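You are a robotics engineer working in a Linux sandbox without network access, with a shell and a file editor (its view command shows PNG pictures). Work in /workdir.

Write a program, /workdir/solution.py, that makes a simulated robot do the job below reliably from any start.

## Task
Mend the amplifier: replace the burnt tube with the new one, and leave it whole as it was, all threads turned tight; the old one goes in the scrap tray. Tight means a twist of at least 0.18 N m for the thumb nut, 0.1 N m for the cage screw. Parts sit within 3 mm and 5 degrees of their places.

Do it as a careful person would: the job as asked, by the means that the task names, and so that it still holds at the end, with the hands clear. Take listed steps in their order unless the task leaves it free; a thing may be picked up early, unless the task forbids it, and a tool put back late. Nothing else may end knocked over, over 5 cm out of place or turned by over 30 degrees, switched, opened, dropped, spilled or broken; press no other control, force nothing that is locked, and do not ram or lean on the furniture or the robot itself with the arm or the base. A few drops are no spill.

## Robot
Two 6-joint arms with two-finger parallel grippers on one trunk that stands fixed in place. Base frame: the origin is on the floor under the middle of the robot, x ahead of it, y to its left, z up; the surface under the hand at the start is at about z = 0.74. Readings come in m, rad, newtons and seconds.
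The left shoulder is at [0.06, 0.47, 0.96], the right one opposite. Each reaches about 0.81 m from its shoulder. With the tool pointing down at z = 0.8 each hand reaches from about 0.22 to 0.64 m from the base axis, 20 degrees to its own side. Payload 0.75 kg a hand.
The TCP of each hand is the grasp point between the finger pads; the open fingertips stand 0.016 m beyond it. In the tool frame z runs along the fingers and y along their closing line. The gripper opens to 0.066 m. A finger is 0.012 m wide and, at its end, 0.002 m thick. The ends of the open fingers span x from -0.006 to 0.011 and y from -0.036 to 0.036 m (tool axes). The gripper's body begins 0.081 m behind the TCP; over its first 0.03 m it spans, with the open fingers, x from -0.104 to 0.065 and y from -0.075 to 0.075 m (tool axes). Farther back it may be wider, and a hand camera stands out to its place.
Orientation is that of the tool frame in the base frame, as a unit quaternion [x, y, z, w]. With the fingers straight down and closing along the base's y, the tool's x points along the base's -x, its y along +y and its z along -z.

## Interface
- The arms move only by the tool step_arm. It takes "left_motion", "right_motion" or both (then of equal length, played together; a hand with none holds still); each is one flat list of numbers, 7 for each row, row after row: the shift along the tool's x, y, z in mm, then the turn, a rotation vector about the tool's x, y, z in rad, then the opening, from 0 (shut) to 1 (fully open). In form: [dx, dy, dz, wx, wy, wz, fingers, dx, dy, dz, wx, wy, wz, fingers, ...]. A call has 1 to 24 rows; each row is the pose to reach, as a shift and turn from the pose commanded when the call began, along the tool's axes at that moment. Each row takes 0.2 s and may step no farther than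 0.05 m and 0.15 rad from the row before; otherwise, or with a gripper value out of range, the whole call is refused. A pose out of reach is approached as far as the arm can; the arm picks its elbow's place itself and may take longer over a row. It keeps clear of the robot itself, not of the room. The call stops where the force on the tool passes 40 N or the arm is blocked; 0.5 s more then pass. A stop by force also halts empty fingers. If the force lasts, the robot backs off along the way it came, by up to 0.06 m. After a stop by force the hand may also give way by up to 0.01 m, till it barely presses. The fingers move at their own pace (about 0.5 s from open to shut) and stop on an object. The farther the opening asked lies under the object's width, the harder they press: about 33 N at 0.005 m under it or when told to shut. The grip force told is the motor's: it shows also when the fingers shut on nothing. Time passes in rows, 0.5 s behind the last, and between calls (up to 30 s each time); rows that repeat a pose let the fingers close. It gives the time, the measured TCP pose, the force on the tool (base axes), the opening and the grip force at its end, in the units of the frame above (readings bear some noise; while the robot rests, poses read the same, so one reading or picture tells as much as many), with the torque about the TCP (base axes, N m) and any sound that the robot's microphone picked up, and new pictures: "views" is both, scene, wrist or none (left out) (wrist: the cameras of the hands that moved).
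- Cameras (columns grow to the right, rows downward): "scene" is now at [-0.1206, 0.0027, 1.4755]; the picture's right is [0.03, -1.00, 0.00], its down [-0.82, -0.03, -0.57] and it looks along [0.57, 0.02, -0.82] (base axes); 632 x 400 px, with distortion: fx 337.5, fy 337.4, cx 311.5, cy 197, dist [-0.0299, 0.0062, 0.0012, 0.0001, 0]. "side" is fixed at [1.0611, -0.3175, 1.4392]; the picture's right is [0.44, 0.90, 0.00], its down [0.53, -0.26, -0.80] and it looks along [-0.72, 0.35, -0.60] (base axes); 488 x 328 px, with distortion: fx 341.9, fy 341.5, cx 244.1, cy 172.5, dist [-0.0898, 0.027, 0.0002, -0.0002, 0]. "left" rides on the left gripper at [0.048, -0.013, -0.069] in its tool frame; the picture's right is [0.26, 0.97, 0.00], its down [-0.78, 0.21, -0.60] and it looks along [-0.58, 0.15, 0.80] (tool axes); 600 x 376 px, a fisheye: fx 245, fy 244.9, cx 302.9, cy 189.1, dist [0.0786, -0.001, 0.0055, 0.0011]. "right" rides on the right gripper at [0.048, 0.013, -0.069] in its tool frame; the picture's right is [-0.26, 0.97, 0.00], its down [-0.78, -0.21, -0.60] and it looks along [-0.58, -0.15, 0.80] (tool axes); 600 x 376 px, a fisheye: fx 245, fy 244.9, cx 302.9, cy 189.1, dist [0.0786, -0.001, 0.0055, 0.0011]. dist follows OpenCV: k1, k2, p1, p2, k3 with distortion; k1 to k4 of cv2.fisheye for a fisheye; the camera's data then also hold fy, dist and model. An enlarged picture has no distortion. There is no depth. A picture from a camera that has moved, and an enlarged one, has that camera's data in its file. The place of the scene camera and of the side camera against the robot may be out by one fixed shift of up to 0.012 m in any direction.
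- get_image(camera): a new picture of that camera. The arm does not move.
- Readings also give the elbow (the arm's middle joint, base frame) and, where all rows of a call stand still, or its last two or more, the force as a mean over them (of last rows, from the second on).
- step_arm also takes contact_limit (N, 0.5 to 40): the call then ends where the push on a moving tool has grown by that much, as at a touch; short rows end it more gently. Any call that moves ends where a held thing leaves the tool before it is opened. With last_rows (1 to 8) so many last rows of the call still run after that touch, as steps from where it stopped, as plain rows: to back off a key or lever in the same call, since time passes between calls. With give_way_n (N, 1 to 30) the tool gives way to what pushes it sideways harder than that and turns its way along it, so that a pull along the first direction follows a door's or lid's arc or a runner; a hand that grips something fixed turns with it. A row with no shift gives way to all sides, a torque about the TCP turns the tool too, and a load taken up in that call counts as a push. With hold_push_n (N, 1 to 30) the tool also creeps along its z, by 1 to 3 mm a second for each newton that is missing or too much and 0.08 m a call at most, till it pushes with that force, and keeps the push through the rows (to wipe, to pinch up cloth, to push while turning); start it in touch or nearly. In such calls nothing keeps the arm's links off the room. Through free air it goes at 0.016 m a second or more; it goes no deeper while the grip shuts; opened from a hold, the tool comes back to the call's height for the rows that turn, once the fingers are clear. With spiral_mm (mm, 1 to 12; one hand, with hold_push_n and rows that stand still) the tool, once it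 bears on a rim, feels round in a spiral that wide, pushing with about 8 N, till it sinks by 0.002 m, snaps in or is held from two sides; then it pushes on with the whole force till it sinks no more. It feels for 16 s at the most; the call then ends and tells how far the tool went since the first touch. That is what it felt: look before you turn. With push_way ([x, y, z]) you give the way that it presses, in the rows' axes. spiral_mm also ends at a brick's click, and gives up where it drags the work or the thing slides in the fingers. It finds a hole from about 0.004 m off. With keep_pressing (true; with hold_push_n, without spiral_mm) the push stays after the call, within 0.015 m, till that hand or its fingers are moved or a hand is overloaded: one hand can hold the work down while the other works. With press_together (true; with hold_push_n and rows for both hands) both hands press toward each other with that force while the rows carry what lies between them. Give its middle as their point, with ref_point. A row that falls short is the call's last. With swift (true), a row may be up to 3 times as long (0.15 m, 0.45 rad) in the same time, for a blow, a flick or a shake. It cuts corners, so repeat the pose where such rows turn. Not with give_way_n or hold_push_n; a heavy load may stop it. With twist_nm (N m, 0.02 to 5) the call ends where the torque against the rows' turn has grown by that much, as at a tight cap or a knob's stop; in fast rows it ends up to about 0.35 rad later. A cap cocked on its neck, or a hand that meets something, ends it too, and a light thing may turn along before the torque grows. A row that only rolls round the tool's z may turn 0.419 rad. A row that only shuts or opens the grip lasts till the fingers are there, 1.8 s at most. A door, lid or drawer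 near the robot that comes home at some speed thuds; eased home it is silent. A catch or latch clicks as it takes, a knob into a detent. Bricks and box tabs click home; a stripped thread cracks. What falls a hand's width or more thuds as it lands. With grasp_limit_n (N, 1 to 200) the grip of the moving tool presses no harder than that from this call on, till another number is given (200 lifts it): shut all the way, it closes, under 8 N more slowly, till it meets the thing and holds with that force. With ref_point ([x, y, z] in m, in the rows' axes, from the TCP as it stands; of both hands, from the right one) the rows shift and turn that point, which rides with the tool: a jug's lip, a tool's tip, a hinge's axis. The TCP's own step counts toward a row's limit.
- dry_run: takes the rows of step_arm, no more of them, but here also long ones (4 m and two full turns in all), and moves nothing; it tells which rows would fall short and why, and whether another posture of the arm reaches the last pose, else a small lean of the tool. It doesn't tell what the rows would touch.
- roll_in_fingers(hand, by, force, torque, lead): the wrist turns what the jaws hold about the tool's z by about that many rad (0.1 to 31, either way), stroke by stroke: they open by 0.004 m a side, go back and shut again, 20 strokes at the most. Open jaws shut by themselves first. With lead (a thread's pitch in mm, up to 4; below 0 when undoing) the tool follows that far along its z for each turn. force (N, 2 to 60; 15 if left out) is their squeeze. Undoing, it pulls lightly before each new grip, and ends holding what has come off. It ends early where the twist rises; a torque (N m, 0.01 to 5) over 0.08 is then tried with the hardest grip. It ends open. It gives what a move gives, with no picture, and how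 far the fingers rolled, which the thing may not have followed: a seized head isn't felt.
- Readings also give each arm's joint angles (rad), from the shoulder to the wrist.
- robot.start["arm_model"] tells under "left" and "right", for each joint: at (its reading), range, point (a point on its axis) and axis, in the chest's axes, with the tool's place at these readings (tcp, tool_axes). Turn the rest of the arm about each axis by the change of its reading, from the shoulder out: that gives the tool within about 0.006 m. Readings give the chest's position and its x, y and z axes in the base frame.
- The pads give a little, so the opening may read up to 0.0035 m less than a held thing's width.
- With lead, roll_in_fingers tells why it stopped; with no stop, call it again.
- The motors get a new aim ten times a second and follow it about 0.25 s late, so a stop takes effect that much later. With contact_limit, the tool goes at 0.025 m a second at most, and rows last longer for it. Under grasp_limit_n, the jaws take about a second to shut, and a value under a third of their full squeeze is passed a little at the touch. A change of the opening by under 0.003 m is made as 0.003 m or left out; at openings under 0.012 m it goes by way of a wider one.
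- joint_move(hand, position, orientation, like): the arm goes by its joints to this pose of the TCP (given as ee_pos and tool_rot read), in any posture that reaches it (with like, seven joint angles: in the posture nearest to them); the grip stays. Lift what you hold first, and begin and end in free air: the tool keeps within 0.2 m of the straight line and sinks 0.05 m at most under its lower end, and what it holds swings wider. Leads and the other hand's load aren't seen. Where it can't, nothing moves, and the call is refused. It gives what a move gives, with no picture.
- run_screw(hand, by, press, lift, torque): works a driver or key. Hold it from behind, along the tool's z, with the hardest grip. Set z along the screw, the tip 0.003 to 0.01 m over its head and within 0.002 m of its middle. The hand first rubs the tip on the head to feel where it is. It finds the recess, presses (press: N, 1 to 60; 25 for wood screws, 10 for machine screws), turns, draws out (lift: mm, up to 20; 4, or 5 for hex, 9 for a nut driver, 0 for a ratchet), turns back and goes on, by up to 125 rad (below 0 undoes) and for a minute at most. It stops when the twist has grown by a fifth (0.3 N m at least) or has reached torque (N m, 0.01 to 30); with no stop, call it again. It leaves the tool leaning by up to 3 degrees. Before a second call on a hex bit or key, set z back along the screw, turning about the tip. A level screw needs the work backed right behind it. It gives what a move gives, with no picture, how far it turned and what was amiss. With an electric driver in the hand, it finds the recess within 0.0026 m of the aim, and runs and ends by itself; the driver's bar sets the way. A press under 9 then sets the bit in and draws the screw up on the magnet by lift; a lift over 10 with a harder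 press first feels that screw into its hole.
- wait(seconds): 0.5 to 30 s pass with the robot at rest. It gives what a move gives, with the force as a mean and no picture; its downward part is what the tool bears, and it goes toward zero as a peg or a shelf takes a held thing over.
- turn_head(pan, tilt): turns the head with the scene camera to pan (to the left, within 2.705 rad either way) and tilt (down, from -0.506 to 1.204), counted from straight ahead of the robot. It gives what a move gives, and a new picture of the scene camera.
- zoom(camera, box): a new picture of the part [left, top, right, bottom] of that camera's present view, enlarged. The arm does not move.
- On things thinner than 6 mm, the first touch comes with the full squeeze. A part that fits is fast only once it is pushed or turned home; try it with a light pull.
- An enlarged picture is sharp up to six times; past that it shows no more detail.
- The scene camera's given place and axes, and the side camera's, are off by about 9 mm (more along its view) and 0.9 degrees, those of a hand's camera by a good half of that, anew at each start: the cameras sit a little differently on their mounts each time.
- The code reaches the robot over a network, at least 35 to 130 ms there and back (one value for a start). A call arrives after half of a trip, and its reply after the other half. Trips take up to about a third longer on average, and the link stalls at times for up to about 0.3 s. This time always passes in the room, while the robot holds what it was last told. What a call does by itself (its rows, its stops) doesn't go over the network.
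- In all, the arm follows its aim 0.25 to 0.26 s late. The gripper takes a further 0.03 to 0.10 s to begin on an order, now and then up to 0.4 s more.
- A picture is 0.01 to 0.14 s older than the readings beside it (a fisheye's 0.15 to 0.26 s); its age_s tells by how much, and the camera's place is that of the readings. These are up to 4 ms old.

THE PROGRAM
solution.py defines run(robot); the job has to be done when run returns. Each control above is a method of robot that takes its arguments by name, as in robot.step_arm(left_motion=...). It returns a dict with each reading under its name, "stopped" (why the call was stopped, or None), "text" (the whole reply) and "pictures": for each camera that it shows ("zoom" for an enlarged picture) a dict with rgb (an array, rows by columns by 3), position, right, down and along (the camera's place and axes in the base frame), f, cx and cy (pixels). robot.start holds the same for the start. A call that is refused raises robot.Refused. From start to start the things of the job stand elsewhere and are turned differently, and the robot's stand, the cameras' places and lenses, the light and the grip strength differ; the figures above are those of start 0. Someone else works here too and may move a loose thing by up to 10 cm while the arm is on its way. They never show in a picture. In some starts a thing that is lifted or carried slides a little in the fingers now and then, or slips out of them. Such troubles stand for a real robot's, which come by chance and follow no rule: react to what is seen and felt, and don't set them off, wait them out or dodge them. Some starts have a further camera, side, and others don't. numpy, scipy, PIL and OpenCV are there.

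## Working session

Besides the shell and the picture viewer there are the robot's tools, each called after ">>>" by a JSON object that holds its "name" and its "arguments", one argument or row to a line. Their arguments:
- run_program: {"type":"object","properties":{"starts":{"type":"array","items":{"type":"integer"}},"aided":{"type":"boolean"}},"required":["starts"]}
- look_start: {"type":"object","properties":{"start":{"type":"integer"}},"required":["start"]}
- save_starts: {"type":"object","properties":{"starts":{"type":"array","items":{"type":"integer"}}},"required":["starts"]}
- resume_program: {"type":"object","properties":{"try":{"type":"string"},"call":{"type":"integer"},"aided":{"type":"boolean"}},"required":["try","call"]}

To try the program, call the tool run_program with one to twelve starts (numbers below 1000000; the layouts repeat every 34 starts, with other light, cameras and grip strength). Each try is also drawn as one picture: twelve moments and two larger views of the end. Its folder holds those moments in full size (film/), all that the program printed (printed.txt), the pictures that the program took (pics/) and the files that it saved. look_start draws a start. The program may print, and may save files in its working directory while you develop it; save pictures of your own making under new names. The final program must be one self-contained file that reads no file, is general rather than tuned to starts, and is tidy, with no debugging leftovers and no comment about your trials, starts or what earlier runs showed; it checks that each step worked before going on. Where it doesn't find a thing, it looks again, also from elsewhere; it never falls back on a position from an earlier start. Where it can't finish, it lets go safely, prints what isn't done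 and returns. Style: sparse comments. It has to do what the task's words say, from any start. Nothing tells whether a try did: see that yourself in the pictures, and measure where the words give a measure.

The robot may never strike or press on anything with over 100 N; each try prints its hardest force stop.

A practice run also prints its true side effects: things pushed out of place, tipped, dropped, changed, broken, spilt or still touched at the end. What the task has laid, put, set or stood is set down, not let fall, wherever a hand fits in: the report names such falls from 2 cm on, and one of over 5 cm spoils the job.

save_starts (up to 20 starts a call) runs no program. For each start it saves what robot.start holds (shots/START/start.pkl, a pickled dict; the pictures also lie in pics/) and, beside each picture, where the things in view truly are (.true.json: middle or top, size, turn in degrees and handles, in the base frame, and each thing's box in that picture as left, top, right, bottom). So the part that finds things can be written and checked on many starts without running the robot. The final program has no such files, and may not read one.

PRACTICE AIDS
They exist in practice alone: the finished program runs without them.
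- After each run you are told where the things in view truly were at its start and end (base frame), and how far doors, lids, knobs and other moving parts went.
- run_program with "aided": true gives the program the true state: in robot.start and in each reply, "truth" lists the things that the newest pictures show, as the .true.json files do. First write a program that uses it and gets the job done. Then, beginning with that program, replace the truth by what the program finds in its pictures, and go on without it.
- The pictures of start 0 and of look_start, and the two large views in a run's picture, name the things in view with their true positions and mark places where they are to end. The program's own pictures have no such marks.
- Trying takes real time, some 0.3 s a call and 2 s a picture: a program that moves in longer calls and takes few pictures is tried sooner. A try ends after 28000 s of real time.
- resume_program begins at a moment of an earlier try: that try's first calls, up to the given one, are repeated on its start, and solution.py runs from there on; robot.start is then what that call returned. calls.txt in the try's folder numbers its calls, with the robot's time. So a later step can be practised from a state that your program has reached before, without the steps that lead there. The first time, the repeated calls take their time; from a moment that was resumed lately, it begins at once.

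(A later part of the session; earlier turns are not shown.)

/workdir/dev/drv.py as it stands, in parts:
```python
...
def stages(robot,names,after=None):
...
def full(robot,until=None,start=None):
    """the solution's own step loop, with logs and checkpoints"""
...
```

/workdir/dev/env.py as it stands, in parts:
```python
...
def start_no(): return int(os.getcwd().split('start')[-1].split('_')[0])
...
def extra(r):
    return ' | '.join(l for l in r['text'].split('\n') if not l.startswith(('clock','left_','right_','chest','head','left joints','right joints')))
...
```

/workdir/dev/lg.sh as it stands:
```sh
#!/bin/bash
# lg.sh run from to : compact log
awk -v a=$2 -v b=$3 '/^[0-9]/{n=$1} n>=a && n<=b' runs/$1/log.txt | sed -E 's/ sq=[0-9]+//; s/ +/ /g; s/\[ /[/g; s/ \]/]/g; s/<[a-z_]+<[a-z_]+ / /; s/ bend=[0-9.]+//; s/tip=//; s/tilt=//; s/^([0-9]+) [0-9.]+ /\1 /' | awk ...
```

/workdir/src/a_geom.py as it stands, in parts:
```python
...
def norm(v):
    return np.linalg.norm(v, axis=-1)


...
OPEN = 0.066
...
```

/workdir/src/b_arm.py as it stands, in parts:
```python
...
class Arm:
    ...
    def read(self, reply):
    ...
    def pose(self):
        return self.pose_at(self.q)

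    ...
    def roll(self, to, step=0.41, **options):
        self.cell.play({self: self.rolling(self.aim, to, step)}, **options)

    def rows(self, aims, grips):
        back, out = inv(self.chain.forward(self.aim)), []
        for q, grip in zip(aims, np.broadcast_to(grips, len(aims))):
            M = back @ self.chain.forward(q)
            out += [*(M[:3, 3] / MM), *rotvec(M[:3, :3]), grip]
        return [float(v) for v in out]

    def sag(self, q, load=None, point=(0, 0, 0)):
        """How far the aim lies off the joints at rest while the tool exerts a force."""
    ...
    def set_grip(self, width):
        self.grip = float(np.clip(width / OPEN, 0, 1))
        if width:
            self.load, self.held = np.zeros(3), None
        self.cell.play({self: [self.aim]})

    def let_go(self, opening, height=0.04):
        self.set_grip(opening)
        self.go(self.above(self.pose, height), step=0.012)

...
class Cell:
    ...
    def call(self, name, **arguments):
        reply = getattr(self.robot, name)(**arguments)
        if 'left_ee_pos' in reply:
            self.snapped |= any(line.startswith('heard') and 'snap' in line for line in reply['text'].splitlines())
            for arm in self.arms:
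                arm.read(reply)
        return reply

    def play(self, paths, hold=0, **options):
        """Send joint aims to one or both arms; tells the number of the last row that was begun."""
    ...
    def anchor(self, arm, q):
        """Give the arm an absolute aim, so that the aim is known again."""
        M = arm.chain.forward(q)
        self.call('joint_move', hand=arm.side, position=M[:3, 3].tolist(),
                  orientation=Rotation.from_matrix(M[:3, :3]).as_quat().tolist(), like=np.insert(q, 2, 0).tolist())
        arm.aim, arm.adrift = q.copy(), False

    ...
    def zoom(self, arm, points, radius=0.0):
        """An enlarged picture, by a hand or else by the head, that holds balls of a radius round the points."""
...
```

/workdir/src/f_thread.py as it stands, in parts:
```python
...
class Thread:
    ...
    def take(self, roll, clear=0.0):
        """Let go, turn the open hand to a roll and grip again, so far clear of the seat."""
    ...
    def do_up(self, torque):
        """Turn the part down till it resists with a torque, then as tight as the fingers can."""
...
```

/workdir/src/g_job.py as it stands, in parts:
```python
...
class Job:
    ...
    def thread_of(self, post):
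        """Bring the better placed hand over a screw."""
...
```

View /workdir/runs/082_start431/film.png

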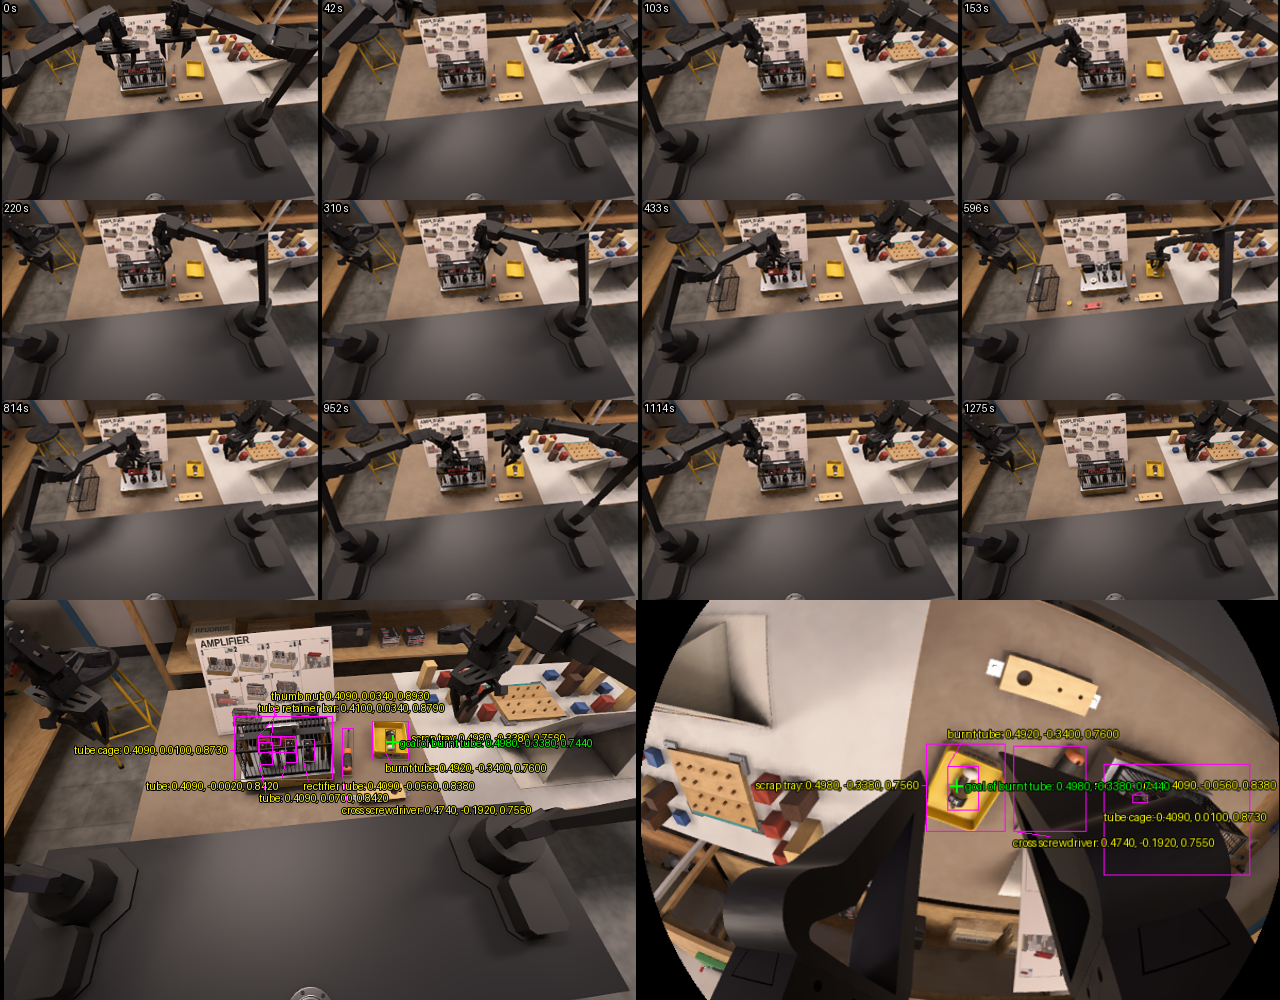

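```bash
cd /workdir; cat > solution.py <<'EOF'
exec(open('/workdir/dev/drv.py').read())
def probe(job,thread,way,step,count,tag,roll0):
    arm=thread.arm; spin=way*arm.chain.spin; thread.take(roll0); rows=[]
    top=thread.seat+Z*0.004
    for k in range(count):
        if k: arm.roll(arm.aim[5]+spin*step,hold=1)
        r=BOT.last if k else job.cell.call('wait',seconds=0.5)
        m=np.array(r[arm.side+'_moment'])@arm.pose[:3,2]*way
        lag=(arm.aim[5]-arm.q[5])*spin*10
        job.cell.zoom(arm,top,0.012); t=[x for x in BOT.last.get('truth') or [] if 'screw' in x['name'] and 'cage' in x['name'] and norm(np.array(x['centre'][:2])-top[:2])<0.03]
        rows.append(f"{t[0]['yaw']:.0f}/{lag:.2f}/{m:.2f}" if t else f"?/{lag:.2f}/{m:.2f}")
    print(tag,f'sq={arm.squeeze:.0f} slope={thread.slope:.2f}',' '.join(rows))
def exp(job):
    for post in (0,1):
        thread=job.thread_of(post); s=thread.arm.chain.spin
        probe(job,thread,1,0.12,6,f'{post} tighten from start',0)
        probe(job,thread,-1,0.2,20,f'{post} undo',s*2.5)
        probe(job,thread,1,0.25,22,f'{post} tighten',-s*2.8)
        thread.rise=0.001; thread.do_up(0.1)
        probe(job,thread,1,0.1,6,f'{post} after do_up',0)
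        thread.arm.let_go(0.03,0.03)
def run(robot): stages(robot,['calibrate','find_amp',exp])
EOF
grep -n "'yaw'\|turn" shots/0/pics/000_scene.true.json | head -3 | cut -c1-200; head -c 400 shots/0/pics/000_scene.true.json
```

```text
{"time_s": 0.0, "things": [{"name": "tube retainer bar", "centre": [0.409, 0.134, 0.879], "size": [0.106, 0.038, 0.012], "yaw": -90.0, "tilt": 0, "foot_top_z": [0.873, 0.885], "box": [237, 161, 284, 175]}, {"name": "tube cage", "centre": [0.409, 0.11, 0.873], "size": [0.252, 0.102, 0.154], "yaw": -90.0, "tilt": 0, "foot_top_z": [0.796, 0.95], "box": [210, 142, 325, 208]}, {"name": "rectifier tube"
```

>>> {"name": "run_program", "arguments": {
  "starts": [431,373],
  "aided": true
}}

```text
start 431: the program ran to its end; ended at 417 s after 405 calls; force stops 0; side effects: none; picture: runs/083_start431/film.png
truly, at the start (base frame, m): tube retainer bar middle [0.409, 0.034, 0.879], turned -90.0 degrees; tube cage middle [0.409, 0.01, 0.873], turned -90.0 degrees; rectifier tube middle [0.409, -0.056, 0.838], turned -90.0 degrees; tube middle [0.409, -0.002, 0.842], turned -90.0 degrees; tube middle [0.296, -0.1, 0.755], turned -3.0 degrees; thumb nut middle [0.409, 0.034, 0.893], turned -90.0 degrees; cage screw middle [0.409, 0.118, 0.916], turned -90.0 degrees; cage screw middle [0.409, -0.098, 0.916], turned -90.0 degrees; burnt tube middle [0.409, 0.07, 0.842], turned -90.0 degrees; scrap top [0.498, -0.338, 0.744], turned -101.0 degrees; tube power amplifier middle [0.445, 0.01, 0.829], turned -90.0 degrees; cross screwdriver middle [0.474, -0.192, 0.755], turned -11.0 degrees; scrap tray middle [0.498, -0.338, 0.756], turned -101.0 degrees
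truly, at the end (base frame, m): tube retainer bar middle [0.409, 0.034, 0.879], turned -90.0 degrees; tube cage middle [0.409, 0.01, 0.873], turned -90.0 degrees; rectifier tube middle [0.409, -0.056, 0.838], turned -90.0 degrees; tube middle [0.409, -0.002, 0.842], turned -90.0 degrees; tube middle [0.296, -0.1, 0.755], turned -3.0 degrees; thumb nut middle [0.409, 0.034, 0.893], turned -90.0 degrees; cage screw middle [0.409, 0.118, 0.916], turned -105.0 degrees; cage screw middle [0.409, -0.098, 0.916], turned -104.0 degrees; burnt tube middle [0.409, 0.07, 0.842], turned -90.0 degrees; scrap top [0.498, -0.338, 0.744], turned -101.0 degrees; tube power amplifier middle [0.445, 0.01, 0.829], turned -90.0 degrees; cross screwdriver middle [0.474, -0.192, 0.755], turned -11.0 degrees; scrap tray middle [0.498, -0.338, 0.756], turned -101.0 degrees; leaflet middle [0.702, 0.041, 0.873], turned -87.0 degrees
calibrate ok t=75 n=47 real=81
find_amp ok t=91 n=55 real=95
0 tighten from start sq=33 slope=0.00 -90/-0.01/0.01 -95/0.06/-0.14 -95/0.05/-0.06 -95/0.06/-0.08 -95/0.09/-0.18 -99/0.10/-0.13
0 undo sq=33 slope=0.00 -99/-0.02/-0.00 -90/0.06/-0.08 -79/0.05/-0.09 -68/0.04/-0.04 -56/0.01/-0.06 -45/0.05/-0.01 -33/0.03/-0.07 -22/0.05/-0.09 -10/0.04/-0.05 1/0.03/-0.06 12/0.05/-0.05 24/-0.00/-0.05 36/0.02/-0.08 47/0.02/-0.04 58/0.03/-0.10 70/0.07/-0.04 81/0.01/-0.07 92/0.08/-0.07 104/0.06/-0.04 116/0.05/-0.06
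0 tighten sq=33 slope=0.00 117/-0.02/0.07 103/0.04/-0.09 89/0.07/-0.04 75/0.08/-0.06 60/0.04/-0.02 46/0.05/-0.08 32/0.05/0.01 18/0.02/-0.06 4/0.07/-0.00 -11/0.05/-0.06 -25/0.04/-0.04 -39/0.05/-0.00 -53/0.09/-0.00 -68/0.03/-0.01 -82/-0.01/0.01 -93/0.16/-0.16 -95/0.10/-0.15 -100/0.11/-0.16 -100/0.12/-0.14 -100/0.11/-0.14 -100/0.10/-0.16 -101/0.13/-0.16
0 after do_up sq=33 slope=0.00 -105/-0.01/0.00 -105/0.10/-0.14 -105/0.07/-0.13 -105/0.14/-0.15 -105/0.13/-0.10 -105/0.13/-0.11
1 tighten from start sq=33 slope=0.00 -90/-0.03/0.05 -94/0.10/-0.14 -98/0.13/-0.17 -99/0.09/-0.16 -99/0.08/-0.10 -99/0.08/-0.12
1 undo sq=33 slope=0.00 -99/-0.00/0.05 -89/0.09/-0.06 -78/0.08/-0.04 -66/0.11/-0.08 -54/0.03/-0.01 -43/0.02/-0.06 -32/0.05/-0.03 -20/0.05/-0.05 -9/0.04/-0.03 3/0.07/-0.05 14/0.06/-0.02 26/0.05/-0.04 37/0.08/-0.03 49/0.06/-0.04 60/0.02/-0.05 71/0.05/-0.03 83/0.03/-0.04 94/0.05/-0.04 106/0.06/-0.04 117/0.05/-0.06
1 tighten sq=33 slope=0.00 119/-0.03/0.03 105/0.03/-0.02 91/0.09/-0.05 77/0.06/-0.05 63/0.12/-0.06 48/0.07/-0.07 34/0.08/-0.04 20/0.06/-0.08 6/0.08/-0.04 -8/0.09/-0.09 -22/0.06/-0.05 -36/0.09/-0.07 -51/0.03/-0.03 -65/0.05/-0.06 -79/0.08/-0.05 -90/0.08/-0.09 -95/0.11/-0.16 -101/0.09/-0.15 -102/0.09/-0.12 -102/0.07/-0.11 -102/0.06/-0.12 -103/0.13/-0.19
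1 after do_up sq=34 slope=0.00 -104/0.06/-0.05 -104/0.16/-0.13 -104/0.10/-0.12 -104/0.09/-0.12 -104/0.13/-0.18 -104/0.12/-0.10
exp ok t=417 n=405 real=673

start 373: the program ran to its end; ended at 428 s after 420 calls; force stops 0; side effects: none; picture: runs/083_start373/film.png
truly, at the start (base frame, m): tube retainer bar middle [0.409, 0.134, 0.879], turned -90.0 degrees; tube cage middle [0.409, 0.11, 0.873], turned -90.0 degrees; rectifier tube middle [0.409, 0.044, 0.838], turned -90.0 degrees; tube middle [0.409, 0.098, 0.842], turned -90.0 degrees; tube middle [0.348, -0.182, 0.755], turned 125.0 degrees; thumb nut middle [0.409, 0.134, 0.893], turned -90.0 degrees; cage screw middle [0.409, 0.218, 0.916], turned -90.0 degrees; cage screw middle [0.409, 0.002, 0.916], turned -90.0 degrees; burnt tube middle [0.409, 0.17, 0.842], turned -90.0 degrees; scrap top [0.534, -0.267, 0.744], turned -105.0 degrees; tube power amplifier middle [0.445, 0.11, 0.829], turned -90.0 degrees; cross screwdriver middle [0.443, -0.083, 0.755], turned 6.0 degrees; scrap tray middle [0.534, -0.267, 0.756], turned -105.0 degrees
truly, at the end (base frame, m): tube retainer bar middle [0.409, 0.134, 0.879], turned -90.0 degrees; tube cage middle [0.409, 0.11, 0.873], turned -90.0 degrees; rectifier tube middle [0.409, 0.044, 0.838], turned -90.0 degrees; tube middle [0.409, 0.098, 0.842], turned -90.0 degrees; tube middle [0.348, -0.182, 0.755], turned 125.0 degrees; thumb nut middle [0.409, 0.134, 0.893], turned -90.0 degrees; cage screw middle [0.409, 0.218, 0.916], turned -102.0 degrees; cage screw middle [0.409, 0.002, 0.916], turned -102.0 degrees; burnt tube middle [0.409, 0.17, 0.842], turned -90.0 degrees; scrap top [0.534, -0.267, 0.744], turned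 -105.0 degrees; tube power amplifier middle [0.445, 0.11, 0.829], turned -90.0 degrees; cross screwdriver middle [0.443, -0.083, 0.755], turned 6.0 degrees; scrap tray middle [0.534, -0.267, 0.756], turned -105.0 degrees; leaflet middle [0.742, 0.127, 0.873], turned -93.0 degrees; medium diffuser block middle [0.58, -0.535, 0.778], turned 95.0 degrees
calibrate ok t=75 n=47 real=82
find_amp ok t=90 n=55 real=96
0 tighten from start sq=33 slope=0.00 -90/-0.01/0.01 -95/0.17/-0.13 -97/0.17/-0.13 -99/0.16/-0.10 -99/0.11/-0.09 -99/0.11/-0.09
0 undo sq=33 slope=0.00 -99/0.01/0.00 -99/0.12/-0.15 -88/0.06/-0.10 -77/0.06/-0.09 -65/0.04/-0.06 -54/0.05/-0.06 -42/0.05/-0.06 -31/0.06/-0.03 -19/0.04/-0.06 -8/0.06/-0.07 4/0.05/-0.01 15/0.03/-0.01 27/0.03/-0.03 38/0.02/-0.01 50/0.02/-0.01 61/0.02/-0.06 72/0.00/-0.03 84/0.04/-0.04 95/-0.00/0.01 107/-0.01/-0.05
0 tighten sq=33 slope=0.00 108/0.07/0.05 93/0.05/-0.06 79/0.07/-0.05 65/0.10/-0.09 51/0.08/-0.06 36/0.08/-0.07 22/0.08/-0.11 8/0.07/-0.04 -7/0.09/-0.12 -21/0.10/-0.07 -36/0.12/-0.11 -50/0.06/-0.05 -65/0.10/-0.06 -79/0.08/-0.01 -93/0.13/-0.10 -100/0.15/-0.12 -100/0.11/-0.10 -100/0.14/-0.17 -101/0.14/-0.12 -101/0.15/-0.08 -101/0.09/-0.11 -101/0.12/-0.14
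0 after do_up sq=33 slope=0.00 -102/-0.03/0.01 -103/0.13/-0.15 -103/0.13/-0.11 -103/0.14/-0.14 -103/0.13/-0.15 -103/0.09/-0.09
1 tighten from start sq=33 slope=0.08 -90/-0.01/-0.01 -90/0.06/-0.07 -91/0.06/-0.09 -95/0.09/-0.14 -100/0.13/-0.18 -100/0.10/-0.18
1 undo sq=33 slope=0.08 -100/0.02/0.05 -100/0.16/-0.18 -90/0.07/-0.11 -78/0.06/-0.01 -66/0.05/-0.07 -55/0.04/-0.05 -43/0.08/-0.04 -31/0.05/-0.03 -20/0.10/-0.07 -8/0.05/-0.03 4/0.08/-0.02 15/0.03/-0.03 27/0.07/-0.01 38/0.06/0.01 50/0.04/-0.04 61/0.03/-0.02 72/0.06/-0.03 84/0.08/-0.07 95/0.05/-0.03 107/0.03/-0.04
1 tighten sq=33 slope=0.08 108/0.00/0.03 95/0.07/-0.11 81/0.06/-0.06 67/0.09/-0.06 52/0.07/-0.06 38/0.06/-0.06 24/0.09/-0.05 9/0.10/-0.05 -5/0.10/-0.05 -20/0.06/-0.03 -34/0.03/-0.05 -48/0.10/-0.01 -62/0.08/-0.05 -77/0.04/-0.00 -91/0.09/-0.18 -97/0.09/-0.11 -97/0.13/-0.15 -101/0.15/-0.24 -101/0.08/-0.11 -101/0.08/-0.06 -101/0.12/-0.14 -101/0.09/-0.13
1 after do_up sq=33 slope=0.08 -102/-0.02/-0.07 -102/0.11/-0.08 -102/0.11/-0.09 -102/0.14/-0.08 -102/0.04/-0.12 -102/0.12/-0.21
exp ok t=428 n=420 real=682
```

```bash
cd /workdir; cat > solution.py <<'EOF'
exec(open('/workdir/dev/drv.py').read())
def yaw(job,thread):
    top=thread.seat+Z*0.004; job.cell.zoom(thread.arm,top,0.012)
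    t=[x for x in BOT.last.get('truth') or [] if x['name']=='cage screw' and norm(np.array(x['centre'][:2])-top[:2])<0.03]
    return t[0]['yaw'] if t else None
def rd(arm,way=1):
    r=BOT.last; return np.array(r[arm.side+'_moment'])@arm.pose[:3,2]*-way,(arm.aim[5]-arm.q[5])*way*arm.chain.spin*10
def series(job,arm,tag,n=30,step=0.1):
    out=[]
    for k in range(n):
        arm.roll(arm.aim[5]+arm.chain.spin*step); out.append((*rd(arm),arm.width*1000))
    out=np.array(out)[3:]; print(tag,'m,lag,w',out.mean(0).round(3),'sd',out.std(0).round(3))
    w=[]
    for k in range(8):
        job.cell.call('wait',seconds=1); w.append(rd(arm))
    print('   waits',np.array(w).T.round(2).tolist())
def scan(job,arm,tag,grip):
    res=[]
    for th in (0.02,0.04,0.06,0.08,0.09,0.1,0.11,0.12,0.14):
        s=''
        for k in range(3):
            grip(); arm.roll(arm.aim[5]+arm.chain.spin*0.8,0.08,twist_nm=th); m=re.search(r'row (\d+)',job.cell.cut); s+=(m[1] if m else '-')+','
        res.append(f'{th}:{s}')
        if s=='-,-,-,': break
    print(tag,*res)
import re
def exp(job):
    thread=job.thread_of(0); arm=thread.arm; s=arm.chain.spin
    thread.take(-s*2.5); arm.set_grip(thread.opening); series(job,arm,'air')
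    thread.take(-s*2.5); series(job,arm,'slip'); print(yaw(job,thread))
    def air():
        arm.set_grip(thread.opening); arm.roll(0.0)
        if arm.adrift: job.cell.anchor(arm,arm.q+arm.sag(arm.q))
    scan(job,arm,'air',air)
    scan(job,arm,'slip',lambda: thread.take(0)); print(yaw(job,thread))
    thread.take(0); arm.set_grip(thread.opening)
    r=job.cell.call('roll_in_fingers',hand=arm.side,by=3,force=60,torque=0.2,lead=1); print(extra(r)[:600],yaw(job,thread))
    arm.adrift=True; arm.aim=arm.q.copy(); arm.let_go(0.03,0.03)
def run(robot): stages(robot,[exp])
EOF
```

```text
(no output)
```

>>> {"name": "resume_program", "arguments": {
  "try": "083_start431",
  "call": 55,
  "aided": true
}}

```text
start 431: the program ran to its end; ended at 465 s after 276 calls; force stops 0; side effects: none; picture: runs/084_start431/film.png
truly, at the start (base frame, m): tube retainer bar middle [0.409, 0.034, 0.879], turned -90.0 degrees; tube cage middle [0.409, 0.01, 0.873], turned -90.0 degrees; rectifier tube middle [0.409, -0.056, 0.838], turned -90.0 degrees; tube middle [0.409, -0.002, 0.842], turned -90.0 degrees; tube middle [0.296, -0.1, 0.755], turned -3.0 degrees; thumb nut middle [0.409, 0.034, 0.893], turned -90.0 degrees; cage screw middle [0.409, 0.118, 0.916], turned -90.0 degrees; cage screw middle [0.409, -0.098, 0.916], turned -90.0 degrees; burnt tube middle [0.409, 0.07, 0.842], turned -90.0 degrees; scrap top [0.498, -0.338, 0.744], turned -101.0 degrees; tube power amplifier middle [0.445, 0.01, 0.829], turned -90.0 degrees; cross screwdriver middle [0.474, -0.192, 0.755], turned -11.0 degrees; scrap tray middle [0.498, -0.338, 0.756], turned -101.0 degrees
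truly, at the end (base frame, m): tube retainer bar middle [0.409, 0.034, 0.879], turned -90.0 degrees; tube cage middle [0.409, 0.01, 0.873], turned -90.0 degrees; rectifier tube middle [0.409, -0.056, 0.838], turned -90.0 degrees; tube middle [0.409, -0.002, 0.842], turned -90.0 degrees; tube middle [0.296, -0.1, 0.755], turned -3.0 degrees; thumb nut middle [0.409, 0.034, 0.893], turned -90.0 degrees; cage screw middle [0.409, 0.118, 0.916], turned -103.0 degrees; burnt tube middle [0.409, 0.07, 0.842], turned -90.0 degrees; scrap top [0.498, -0.338, 0.744], turned -101.0 degrees; tube power amplifier middle [0.445, 0.01, 0.829], turned -90.0 degrees; leaflet middle [0.702, 0.041, 0.873], turned -87.0 degrees; scrap tray middle [0.498, -0.338, 0.756], turned -101.0 degrees; cross screwdriver middle [0.474, -0.192, 0.755], turned -11.0 degrees
restored /workdir/runs/083_start431/ck_90.6_find_amp.pkl
air m,lag,w [ 0.062  0.069 19.496] sd [0.032 0.029 0.177]
   waits [[0.02, 0.03, 0.01, 0.03, 0.07, 0.01, 0.06, 0.0], [0.04, 0.04, 0.04, 0.04, 0.04, 0.03, 0.03, 0.03]]
slip m,lag,w [0.063 0.089 4.148] sd [0.052 0.04  4.649]
   waits [[0.07, 0.01, 0.05, 0.03, 0.04, 0.04, 0.03, 0.03], [0.03, 0.03, 0.03, 0.03, 0.03, 0.03, 0.03, 0.03]]
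-99.0
air 0.02:-,-,-,
slip 0.02:2,2,3, 0.04:3,2,3, 0.06:3,3,3, 0.08:3,3,3, 0.09:3,10,5, 0.1:11,3,10, 0.11:11,5,-, 0.12:-,3,-, 0.14:-,-,-,
-102.0
fingers rolled: 2.618 | strokes: 2 | stopped: the grip shut on nothing -103.0
exp ok t=465 n=276 real=531
```

```bash
cd /workdir; cat > solution.py <<'EOF'
exec(open('/workdir/dev/drv.py').read())
import re
def yaw(job,thread):
    top=thread.seat+Z*0.004; job.cell.zoom(thread.arm,top,0.012)
    t=[x for x in BOT.last.get('truth') or [] if x['name']=='cage screw' and norm(np.array(x['centre'][:2])-top[:2])<0.03]
    return t[0]['yaw'] if t else None
def exp(job):
    thread=job.thread_of(0); arm=thread.arm; s=arm.chain.spin
    out=[]
    for th in (0.02,0.035,0.05,0.065):
        thread.take(0); arm.roll(arm.aim[5]-s*0.2,0.01,twist_nm=th); out.append((th,bool(job.cell.cut),yaw(job,thread)))
        if not job.cell.cut: break
    print('undo from start',out)
    for th in (0.02,0.03,0.04,0.05,0.06,0.07,0.08,0.09,0.1,0.11,0.12):
        res=[]
        for k in range(2):
            thread.take(0); y=yaw(job,thread); arm.roll(arm.aim[5]-s*np.radians(-74-y+2),0.1)
            thread.take(0); y0=yaw(job,thread); q0=arm.q[5]
            job.cell.play({arm:[np.r_[arm.aim[:5],arm.aim[5]+s*t] for t in np.r_[0.05,0.1,0.14,0.14+0.02*np.arange(1,22)]]},twist_nm=th)
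            m=re.search(r'row (\d+)',job.cell.cut); res.append((y0,m and m[1],round(np.degrees(abs(arm.q[5]-q0))),yaw(job,thread)))
        print(th,res)
    arm.let_go(0.03,0.03)
def run(robot): stages(robot,[exp])
EOF
```

```text
(no output)
```

>>> {"name": "resume_program", "arguments": {
  "try": "083_start431",
  "call": 55,
  "aided": true
}}

```text
start 431: the program ran to its end; ended at 519 s after 323 calls; force stops 0; side effects: none; picture: runs/085_start431/film.png
truly, at the start (base frame, m): tube retainer bar middle [0.409, 0.034, 0.879], turned -90.0 degrees; tube cage middle [0.409, 0.01, 0.873], turned -90.0 degrees; rectifier tube middle [0.409, -0.056, 0.838], turned -90.0 degrees; tube middle [0.409, -0.002, 0.842], turned -90.0 degrees; tube middle [0.296, -0.1, 0.755], turned -3.0 degrees; thumb nut middle [0.409, 0.034, 0.893], turned -90.0 degrees; cage screw middle [0.409, 0.118, 0.916], turned -90.0 degrees; cage screw middle [0.409, -0.098, 0.916], turned -90.0 degrees; burnt tube middle [0.409, 0.07, 0.842], turned -90.0 degrees; scrap top [0.498, -0.338, 0.744], turned -101.0 degrees; tube power amplifier middle [0.445, 0.01, 0.829], turned -90.0 degrees; cross screwdriver middle [0.474, -0.192, 0.755], turned -11.0 degrees; scrap tray middle [0.498, -0.338, 0.756], turned -101.0 degrees
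truly, at the end (base frame, m): tube retainer bar middle [0.409, 0.034, 0.879], turned -90.0 degrees; tube cage middle [0.409, 0.01, 0.873], turned -90.0 degrees; rectifier tube middle [0.409, -0.056, 0.838], turned -90.0 degrees; tube middle [0.409, -0.002, 0.842], turned -90.0 degrees; tube middle [0.296, -0.1, 0.755], turned -3.0 degrees; thumb nut middle [0.409, 0.034, 0.893], turned -90.0 degrees; cage screw middle [0.409, 0.118, 0.916], turned -94.0 degrees; burnt tube middle [0.409, 0.07, 0.842], turned -90.0 degrees; scrap top [0.498, -0.338, 0.744], turned -101.0 degrees; tube power amplifier middle [0.445, 0.01, 0.829], turned -90.0 degrees; leaflet middle [0.702, 0.041, 0.873], turned -87.0 degrees; scrap tray middle [0.498, -0.338, 0.756], turned -101.0 degrees; cross screwdriver middle [0.474, -0.192, 0.755], turned -11.0 degrees
restored /workdir/runs/083_start431/ck_90.6_find_amp.pkl
undo from start [(0.02, True, -90.0), (0.035, True, -89.0), (0.05, True, -88.0), (0.065, False, -77.0)]
0.02 [(-72.0, '7', 11, -83.0), (-72.0, '9', 13, -85.0)]
0.03 [(-72.0, '3', 2, -74.0), (-72.0, '4', 8, -81.0)]
0.04 [(-72.0, '8', 12, -84.0), (-72.0, '8', 11, -83.0)]
0.05 [(-72.0, '11', 15, -87.0), (-72.0, '3', 5, -77.0)]
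0.06 [(-72.0, '12', 17, -87.0), (-73.0, '8', 11, -84.0)]
0.07 [(-72.0, '14', 19, -89.0), (-72.0, '8', 12, -84.0)]
0.08 [(-72.0, '19', 23, -91.0), (-73.0, '15', 20, -91.0)]
0.09 [(-72.0, '17', 21, -91.0), (-72.0, None, 31, -93.0)]
0.1 [(-73.0, '19', 24, -92.0), (-73.0, '21', 26, -93.0)]
0.11 [(-72.0, None, 31, -94.0), (-72.0, None, 31, -94.0)]
0.12 [(-72.0, None, 31, -94.0), (-72.0, None, 31, -94.0)]
exp ok t=519 n=323 real=721
```

```bash
cd /workdir; for r in 081_start416 081_start358 080_start367; do grep -B1 "===== baron\|===== nuton" runs/$r/log.txt | grep wait | cut -c1-40; grep TROUBLE runs/$r/log.txt | cut -c1-110 | head -4; done; cat > solution.py <<'EOF'
exec(open('/workdir/dev/drv.py').read())
def run(robot): full(robot,until='nuton')
EOF
```

```text
386 666.5 wait  
# TROUBLE the fingers did not get hold Trouble ['bar_on:565', 'put_over_stud:370', 'obtain:233', 'fetch:337', 
# TROUBLE the left hand cannot get at the retainer bar Trouble ['bar_on:565', 'put_over_stud:370', 'obtain:233
# TROUBLE the left hand cannot get at the retainer bar Trouble ['bar_on:565', 'put_over_stud:370', 'obtain:233
# TROUBLE the left hand cannot get at the retainer bar Trouble ['bar_on:565', 'put_over_stud:370', 'obtain:233
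622 1065.8 wait  
725 1238.5 wait  
# TROUBLE the new tube does not go into its socket the right way Trouble ['fit_new:927']
# TROUBLE the left hand did not get hold Trouble ['fit_new:918', 'hand_to_left:853', 'take_by_top:820']
# TROUBLE the key line of the tube is not in sight Trouble ['fit_new:918', 'hand_to_left:855', 'inspect_tube:8
# TROUBLE the fingers did not get hold Trouble ['bar_on:565', 'put_over_stud:370', 'obtain:233', 'fetch:337', 
402 728.3 wait  
# TROUBLE the fingers did not get hold Trouble ['bar_on:519', 'put_over_stud:324', 'obtain:227', 'fetch:293', 
# TROUBLE the left hand cannot get there Trouble ['bar_on:519', 'put_over_stud:324', 'obtain:227', 'fetch:292'
# TROUBLE the left hand cannot get there Trouble ['bar_on:519', 'put_over_stud:324', 'obtain:227', 'fetch:292'
# TROUBLE the left hand cannot get there Trouble ['bar_on:519', 'put_over_stud:324', 'obtain:227', 'fetch:292'
```

```bash
cd /workdir; for r in 081_start416 081_start358; do grep -B1 -m1 "TROUBLE the fingers did not get hold" runs/$r/log.txt | head -1| cut -c1-120; ls runs/$r/ck_*new.pkl; done; cat > solution.py <<'EOF'
exec(open('/workdir/dev/drv.py').read())
_restore=restore
def restore(bot):
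    now=bot.clock; bot.clock=float(_g.glob(f'/workdir/runs/081_start{start_no()}/ck_*new.pkl')[0].split('ck_')[1].split('_')[0])
    job=_restore(bot); bot.clock=now
    for a in job.cell.arms: a.read(bot.start)
    a=job.left; a.aim=a.q.copy(); a.adrift=True; a.grip=a.width/OPEN
    return job
def run(robot): full(robot,until='nuton')
EOF
```

```text
403 693.0 l go<let_go<grasp n=3 tip=[427.4 331.1 771.4] tilt=[-2.5  1.1] q6=0.333 bend=1.68 w=53.2 sq=0 F=[-3.8  2.1 -8.
runs/081_start416/ck_666.5_new.pkl
639 1093.9 l go<let_go<grasp n=3 tip=[340.3 182.6 771.6] tilt=[2.9 1.7] q6=0.840 bend=1.70 w=53.4 sq=0 F=[-0.7  1.  -9.7
runs/081_start358/ck_1065.8_new.pkl
```

>>> {"name": "resume_program", "arguments": {
  "try": "081_start416",
  "call": 403
}}

```text
start 416: the program ran to its end; ended at 901 s after 150 calls; force stops 0; side effects: none; picture: runs/086_start416/film.png
truly, at the start (base frame, m): tube retainer bar middle [0.409, 0.134, 0.879], turned -90.0 degrees; tube cage middle [0.409, 0.11, 0.873], turned -90.0 degrees; rectifier tube middle [0.409, 0.044, 0.838], turned -90.0 degrees; tube middle [0.409, 0.098, 0.842], turned -90.0 degrees; tube middle [0.345, -0.164, 0.755], turned -1.0 degrees; thumb nut middle [0.409, 0.134, 0.893], turned -90.0 degrees; cage screw middle [0.409, 0.218, 0.916], turned -90.0 degrees; cage screw middle [0.409, 0.002, 0.916], turned -90.0 degrees; burnt tube middle [0.409, 0.17, 0.842], turned -90.0 degrees; scrap top [0.488, -0.255, 0.744], turned -84.0 degrees; tube power amplifier middle [0.445, 0.11, 0.829], turned -90.0 degrees; cross screwdriver middle [0.44, -0.093, 0.755], turned 3.0 degrees; scrap tray middle [0.488, -0.255, 0.756], turned -84.0 degrees
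truly, at the end (base frame, m): tube retainer bar middle [0.41, 0.133, 0.879], turned -90.0 degrees; tube cage middle [0.444, 0.479, 0.817], turned 0.0 degrees; rectifier tube middle [0.409, 0.044, 0.838], turned -90.0 degrees; tube middle [0.409, 0.098, 0.842], turned -90.0 degrees; tube middle [0.409, 0.17, 0.842], turned -91.0 degrees; thumb nut middle [0.409, 0.134, 0.899], turned 14.0 degrees; cage screw middle [0.336, 0.479, 0.86], turned 134.0 degrees; burnt tube middle [0.482, -0.255, 0.76], turned -177.0 degrees; scrap top [0.488, -0.255, 0.744], turned -84.0 degrees; tube power amplifier middle [0.445, 0.11, 0.829], turned -90.0 degrees; cross screwdriver middle [0.44, -0.093, 0.755], turned 3.0 degrees; leaflet middle [0.703, 0.072, 0.873], turned -82.0 degrees; scrap tray middle [0.488, -0.255, 0.756], turned -84.0 degrees; medium diffuser block middle [0.58, -0.535, 0.778], turned 95.0 degrees
restored /workdir/runs/081_start416/ck_666.5_new.pkl
put the retainer bar back: something has slipped out of the left hand
   at call 65 ('Lost', ['bar_on:550', 'put_over_stud:357', 'travel:303', 'go:292', 'drive:281', 'play:366'])
['nuton@150'] t=901 n=150 real=168 cpu=11
```

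>>> {"name": "resume_program", "arguments": {
  "try": "081_start358",
  "call": 639
}}

```text
start 358: the program ran to its end; ended at 1269 s after 111 calls; force stops 0; side effects: none; picture: runs/087_start358/film.png
truly, at the start (base frame, m): tube retainer bar middle [0.359, -0.016, 0.879], turned -90.0 degrees; tube cage middle [0.359, -0.04, 0.873], turned -90.0 degrees; rectifier tube middle [0.359, -0.106, 0.838], turned -90.0 degrees; tube middle [0.359, -0.052, 0.842], turned -90.0 degrees; tube middle [0.336, -0.348, 0.755], turned 165.0 degrees; thumb nut middle [0.359, -0.016, 0.893], turned -90.0 degrees; cage screw middle [0.359, 0.068, 0.916], turned -90.0 degrees; cage screw middle [0.359, -0.148, 0.916], turned -90.0 degrees; burnt tube middle [0.359, 0.02, 0.842], turned -90.0 degrees; scrap top [0.47, -0.396, 0.744], turned -77.0 degrees; tube power amplifier middle [0.395, -0.04, 0.829], turned -90.0 degrees; cross screwdriver middle [0.418, -0.268, 0.755], turned -4.0 degrees; scrap tray middle [0.47, -0.396, 0.756], turned -77.0 degrees
truly, at the end (base frame, m): tube retainer bar middle [0.359, -0.016, 0.879], turned -90.0 degrees; tube cage middle [0.464, 0.331, 0.817], turned 0.0 degrees; rectifier tube middle [0.359, -0.106, 0.838], turned -90.0 degrees; tube middle [0.359, -0.052, 0.842], turned -90.0 degrees; tube middle [0.359, 0.02, 0.842], turned -91.0 degrees; thumb nut middle [0.359, -0.016, 0.899], turned 1.0 degrees; cage screw middle [0.356, 0.331, 0.86], turned 138.0 degrees; burnt tube middle [0.466, -0.4, 0.759], turned -99.0 degrees; scrap top [0.47, -0.396, 0.744], turned -77.0 degrees; tube power amplifier middle [0.395, -0.04, 0.829], turned -90.0 degrees; cross screwdriver middle [0.418, -0.268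, 0.755], turned -4.0 degrees; scrap tray middle [0.47, -0.396, 0.756], turned -77.0 degrees; leaflet middle [0.705, -0.135, 0.873], turned -89.0 degrees
restored /workdir/runs/081_start358/ck_1065.8_new.pkl
put the retainer bar back: something has slipped out of the left hand
   at call 50 ('Lost', ['bar_on:550', 'put_over_stud:357', 'travel:303', 'go:292', 'drive:281', 'play:366'])
['nuton@111'] t=1269 n=111 real=147 cpu=9
```

```bash
cd /workdir; cat solution.py | head -3; dev/lg.sh 086_start416 14 70 | grep -v "fit[0-9]* bar.*merit 0.[012]\|get_image\|roll<look\|dry_run" | sed -E 's/F=\[[^]]*\]//; s/bias \[[^]]*\]//' | cut -c1-150
```

```text
exec(open('/workdir/dev/drv.py').read())
_restore=restore
def restore(bot):

15 l roll n=7 [515.6 359.5 927.] [-0.1 0.1] q6=2.100 w=66.1  
# fit5 bar_shape v=3 at [517.2 359.2 752.] moved [1.6 1. 0.] [0. 0. -0.1] merit 0.50
# fit6 bar_shape v=3 at [517.2 359.1 752.] moved [0.2 2.1 0.] [0. 0. 0.9] merit 0.50
18 l set_grip n=1 [515.5 359.2 926.9] [-0.2 0.] q6=2.100 w=66.1  
19 l go n=24 [519.3 348.5 808.4] [14.7 7.] q6=0.557 w=66.1  
20 l go n=1 [519.7 347.9 780.3] [14.4 6.8] q6=0.580 w=66.1  
21 l place n=6 [519.9 348.9 765.6] [15.7 6.3] q6=0.609 w=66.1   miss [-0. 0.2 -0.4] 
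22 l lower n=5 [520. 349.7 747.8] [17.1 5.9] q6=0.674 w=66.1  
23 l set_grip n=1 [520.4 350.5 747.5] [17.1 5.9] q6=0.674 w=37.2  
44 l go n=24 [447.1 345.2 783.4] [17.1 5.9] q6=0.806 w=36.7  
45 l place n=6 [447.5 345.8 766.5] [17.2 5.9] q6=0.860 w=36.7   miss [0.2 -0.3 -0.1] 
46 l lower n=9 [449.6 344.6 749.8] [18. 5.5] q6=0.942 w=36.7  
47 l push n=2 [449.8 344.5 749.8] [18. 5.5] q6=0.949 w=36.7  
48 l set_grip n=1 [449.7 344.7 749.9] [18. 5.6] q6=0.951 w=52.9  
49 l go n=4 [449.1 344.7 787.5] [14.7 6.6] q6=0.724 w=52.9  
50 l set_grip n=1 [448.8 345.1 787.8] [14.5 6.6] q6=0.716 w=65.8  
51 l go n=24 [446.6 344.5 930.6] [-0. -0.1] q6=2.099 w=65.8  
52 l go n=1 [446.3 344.6 930.3] [-0.1 -0.1] q6=2.099 w=65.8  
54 l roll n=7 [446.4 344.5 928.1] [-0.1 -0.1] q6=0.007 w=65.8  
56 l roll n=7 [445.7 344.9 926.9] [-0.4 0.] q6=-2.096 w=65.8  
# fit10 bar_shape v=3 at [447.2 343.4 752.] moved [0.4 -0.8 0.] [0. 0. 1.7] merit 0.50
# fit11 bar_shape v=3 at [447.2 343.2 752.] moved [-0.8 1.2 0.] [0. 0. 2.2] merit 0.50
59 l set_grip n=1 [445.6 344.9 926.8] [-0.4 0.] q6=-2.096 w=52.9  
60 l go n=24 [446.3 343. 978.9] [-2.5 1.1] q6=0.323 w=52.9  
61 l go n=7 [447.5 343.2 775.2] [-2.2 1.] q6=0.330 w=52.9  
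62 l place n=6 [447.1 342.6 761.3] [-1.2 0.5] q6=0.325 w=52.9   miss [0.2 0.6 -0.8] 
63 l lower n=5 [447.7 343.6 742.1] [0.2 0.] q6=0.324 w=52.9  
64 l set_grip n=1 [447.9 343.8 741.7] [0.3 -0.] q6=0.323 w=36.7  
65 l go n=24 [446.6 343.6 849.8] [-0.1 0.1] q6=0.325 w=0.0  stopped in row 6 (left hand): the held thing left the tool; the commanded pose is now the 
# TROUBLE something has slipped out of the left hand Lost ['bar_on:550', 'put_over_stud:357', 'travel:303', 'go:292', 'drive:281', 'play:366']
66 l set_grip n=1 [446.6 343.6 849.8] [-0.1 0.1] q6=0.325 w=30.0  
67 l go n=4 [448.3 343.1 894.9] [0.7 -0.] q6=0.324 w=30.0  
68 l set_grip n=1 [448.7 343. 896.2] [0.8 -0.1] q6=0.325 w=66.1  
69 l go n=3 [448.5 342.2 985.] [1.7 -0.5] q6=0.321 w=66.1  
70 joint_move anchor 
```

```bash
cd /workdir; cat > solution.py <<'EOF'
exec(open('/workdir/dev/drv.py').read())
def run(robot): full(robot)
EOF
cp solution.py dev/sol_dev.py
```

```text
(no output)
```

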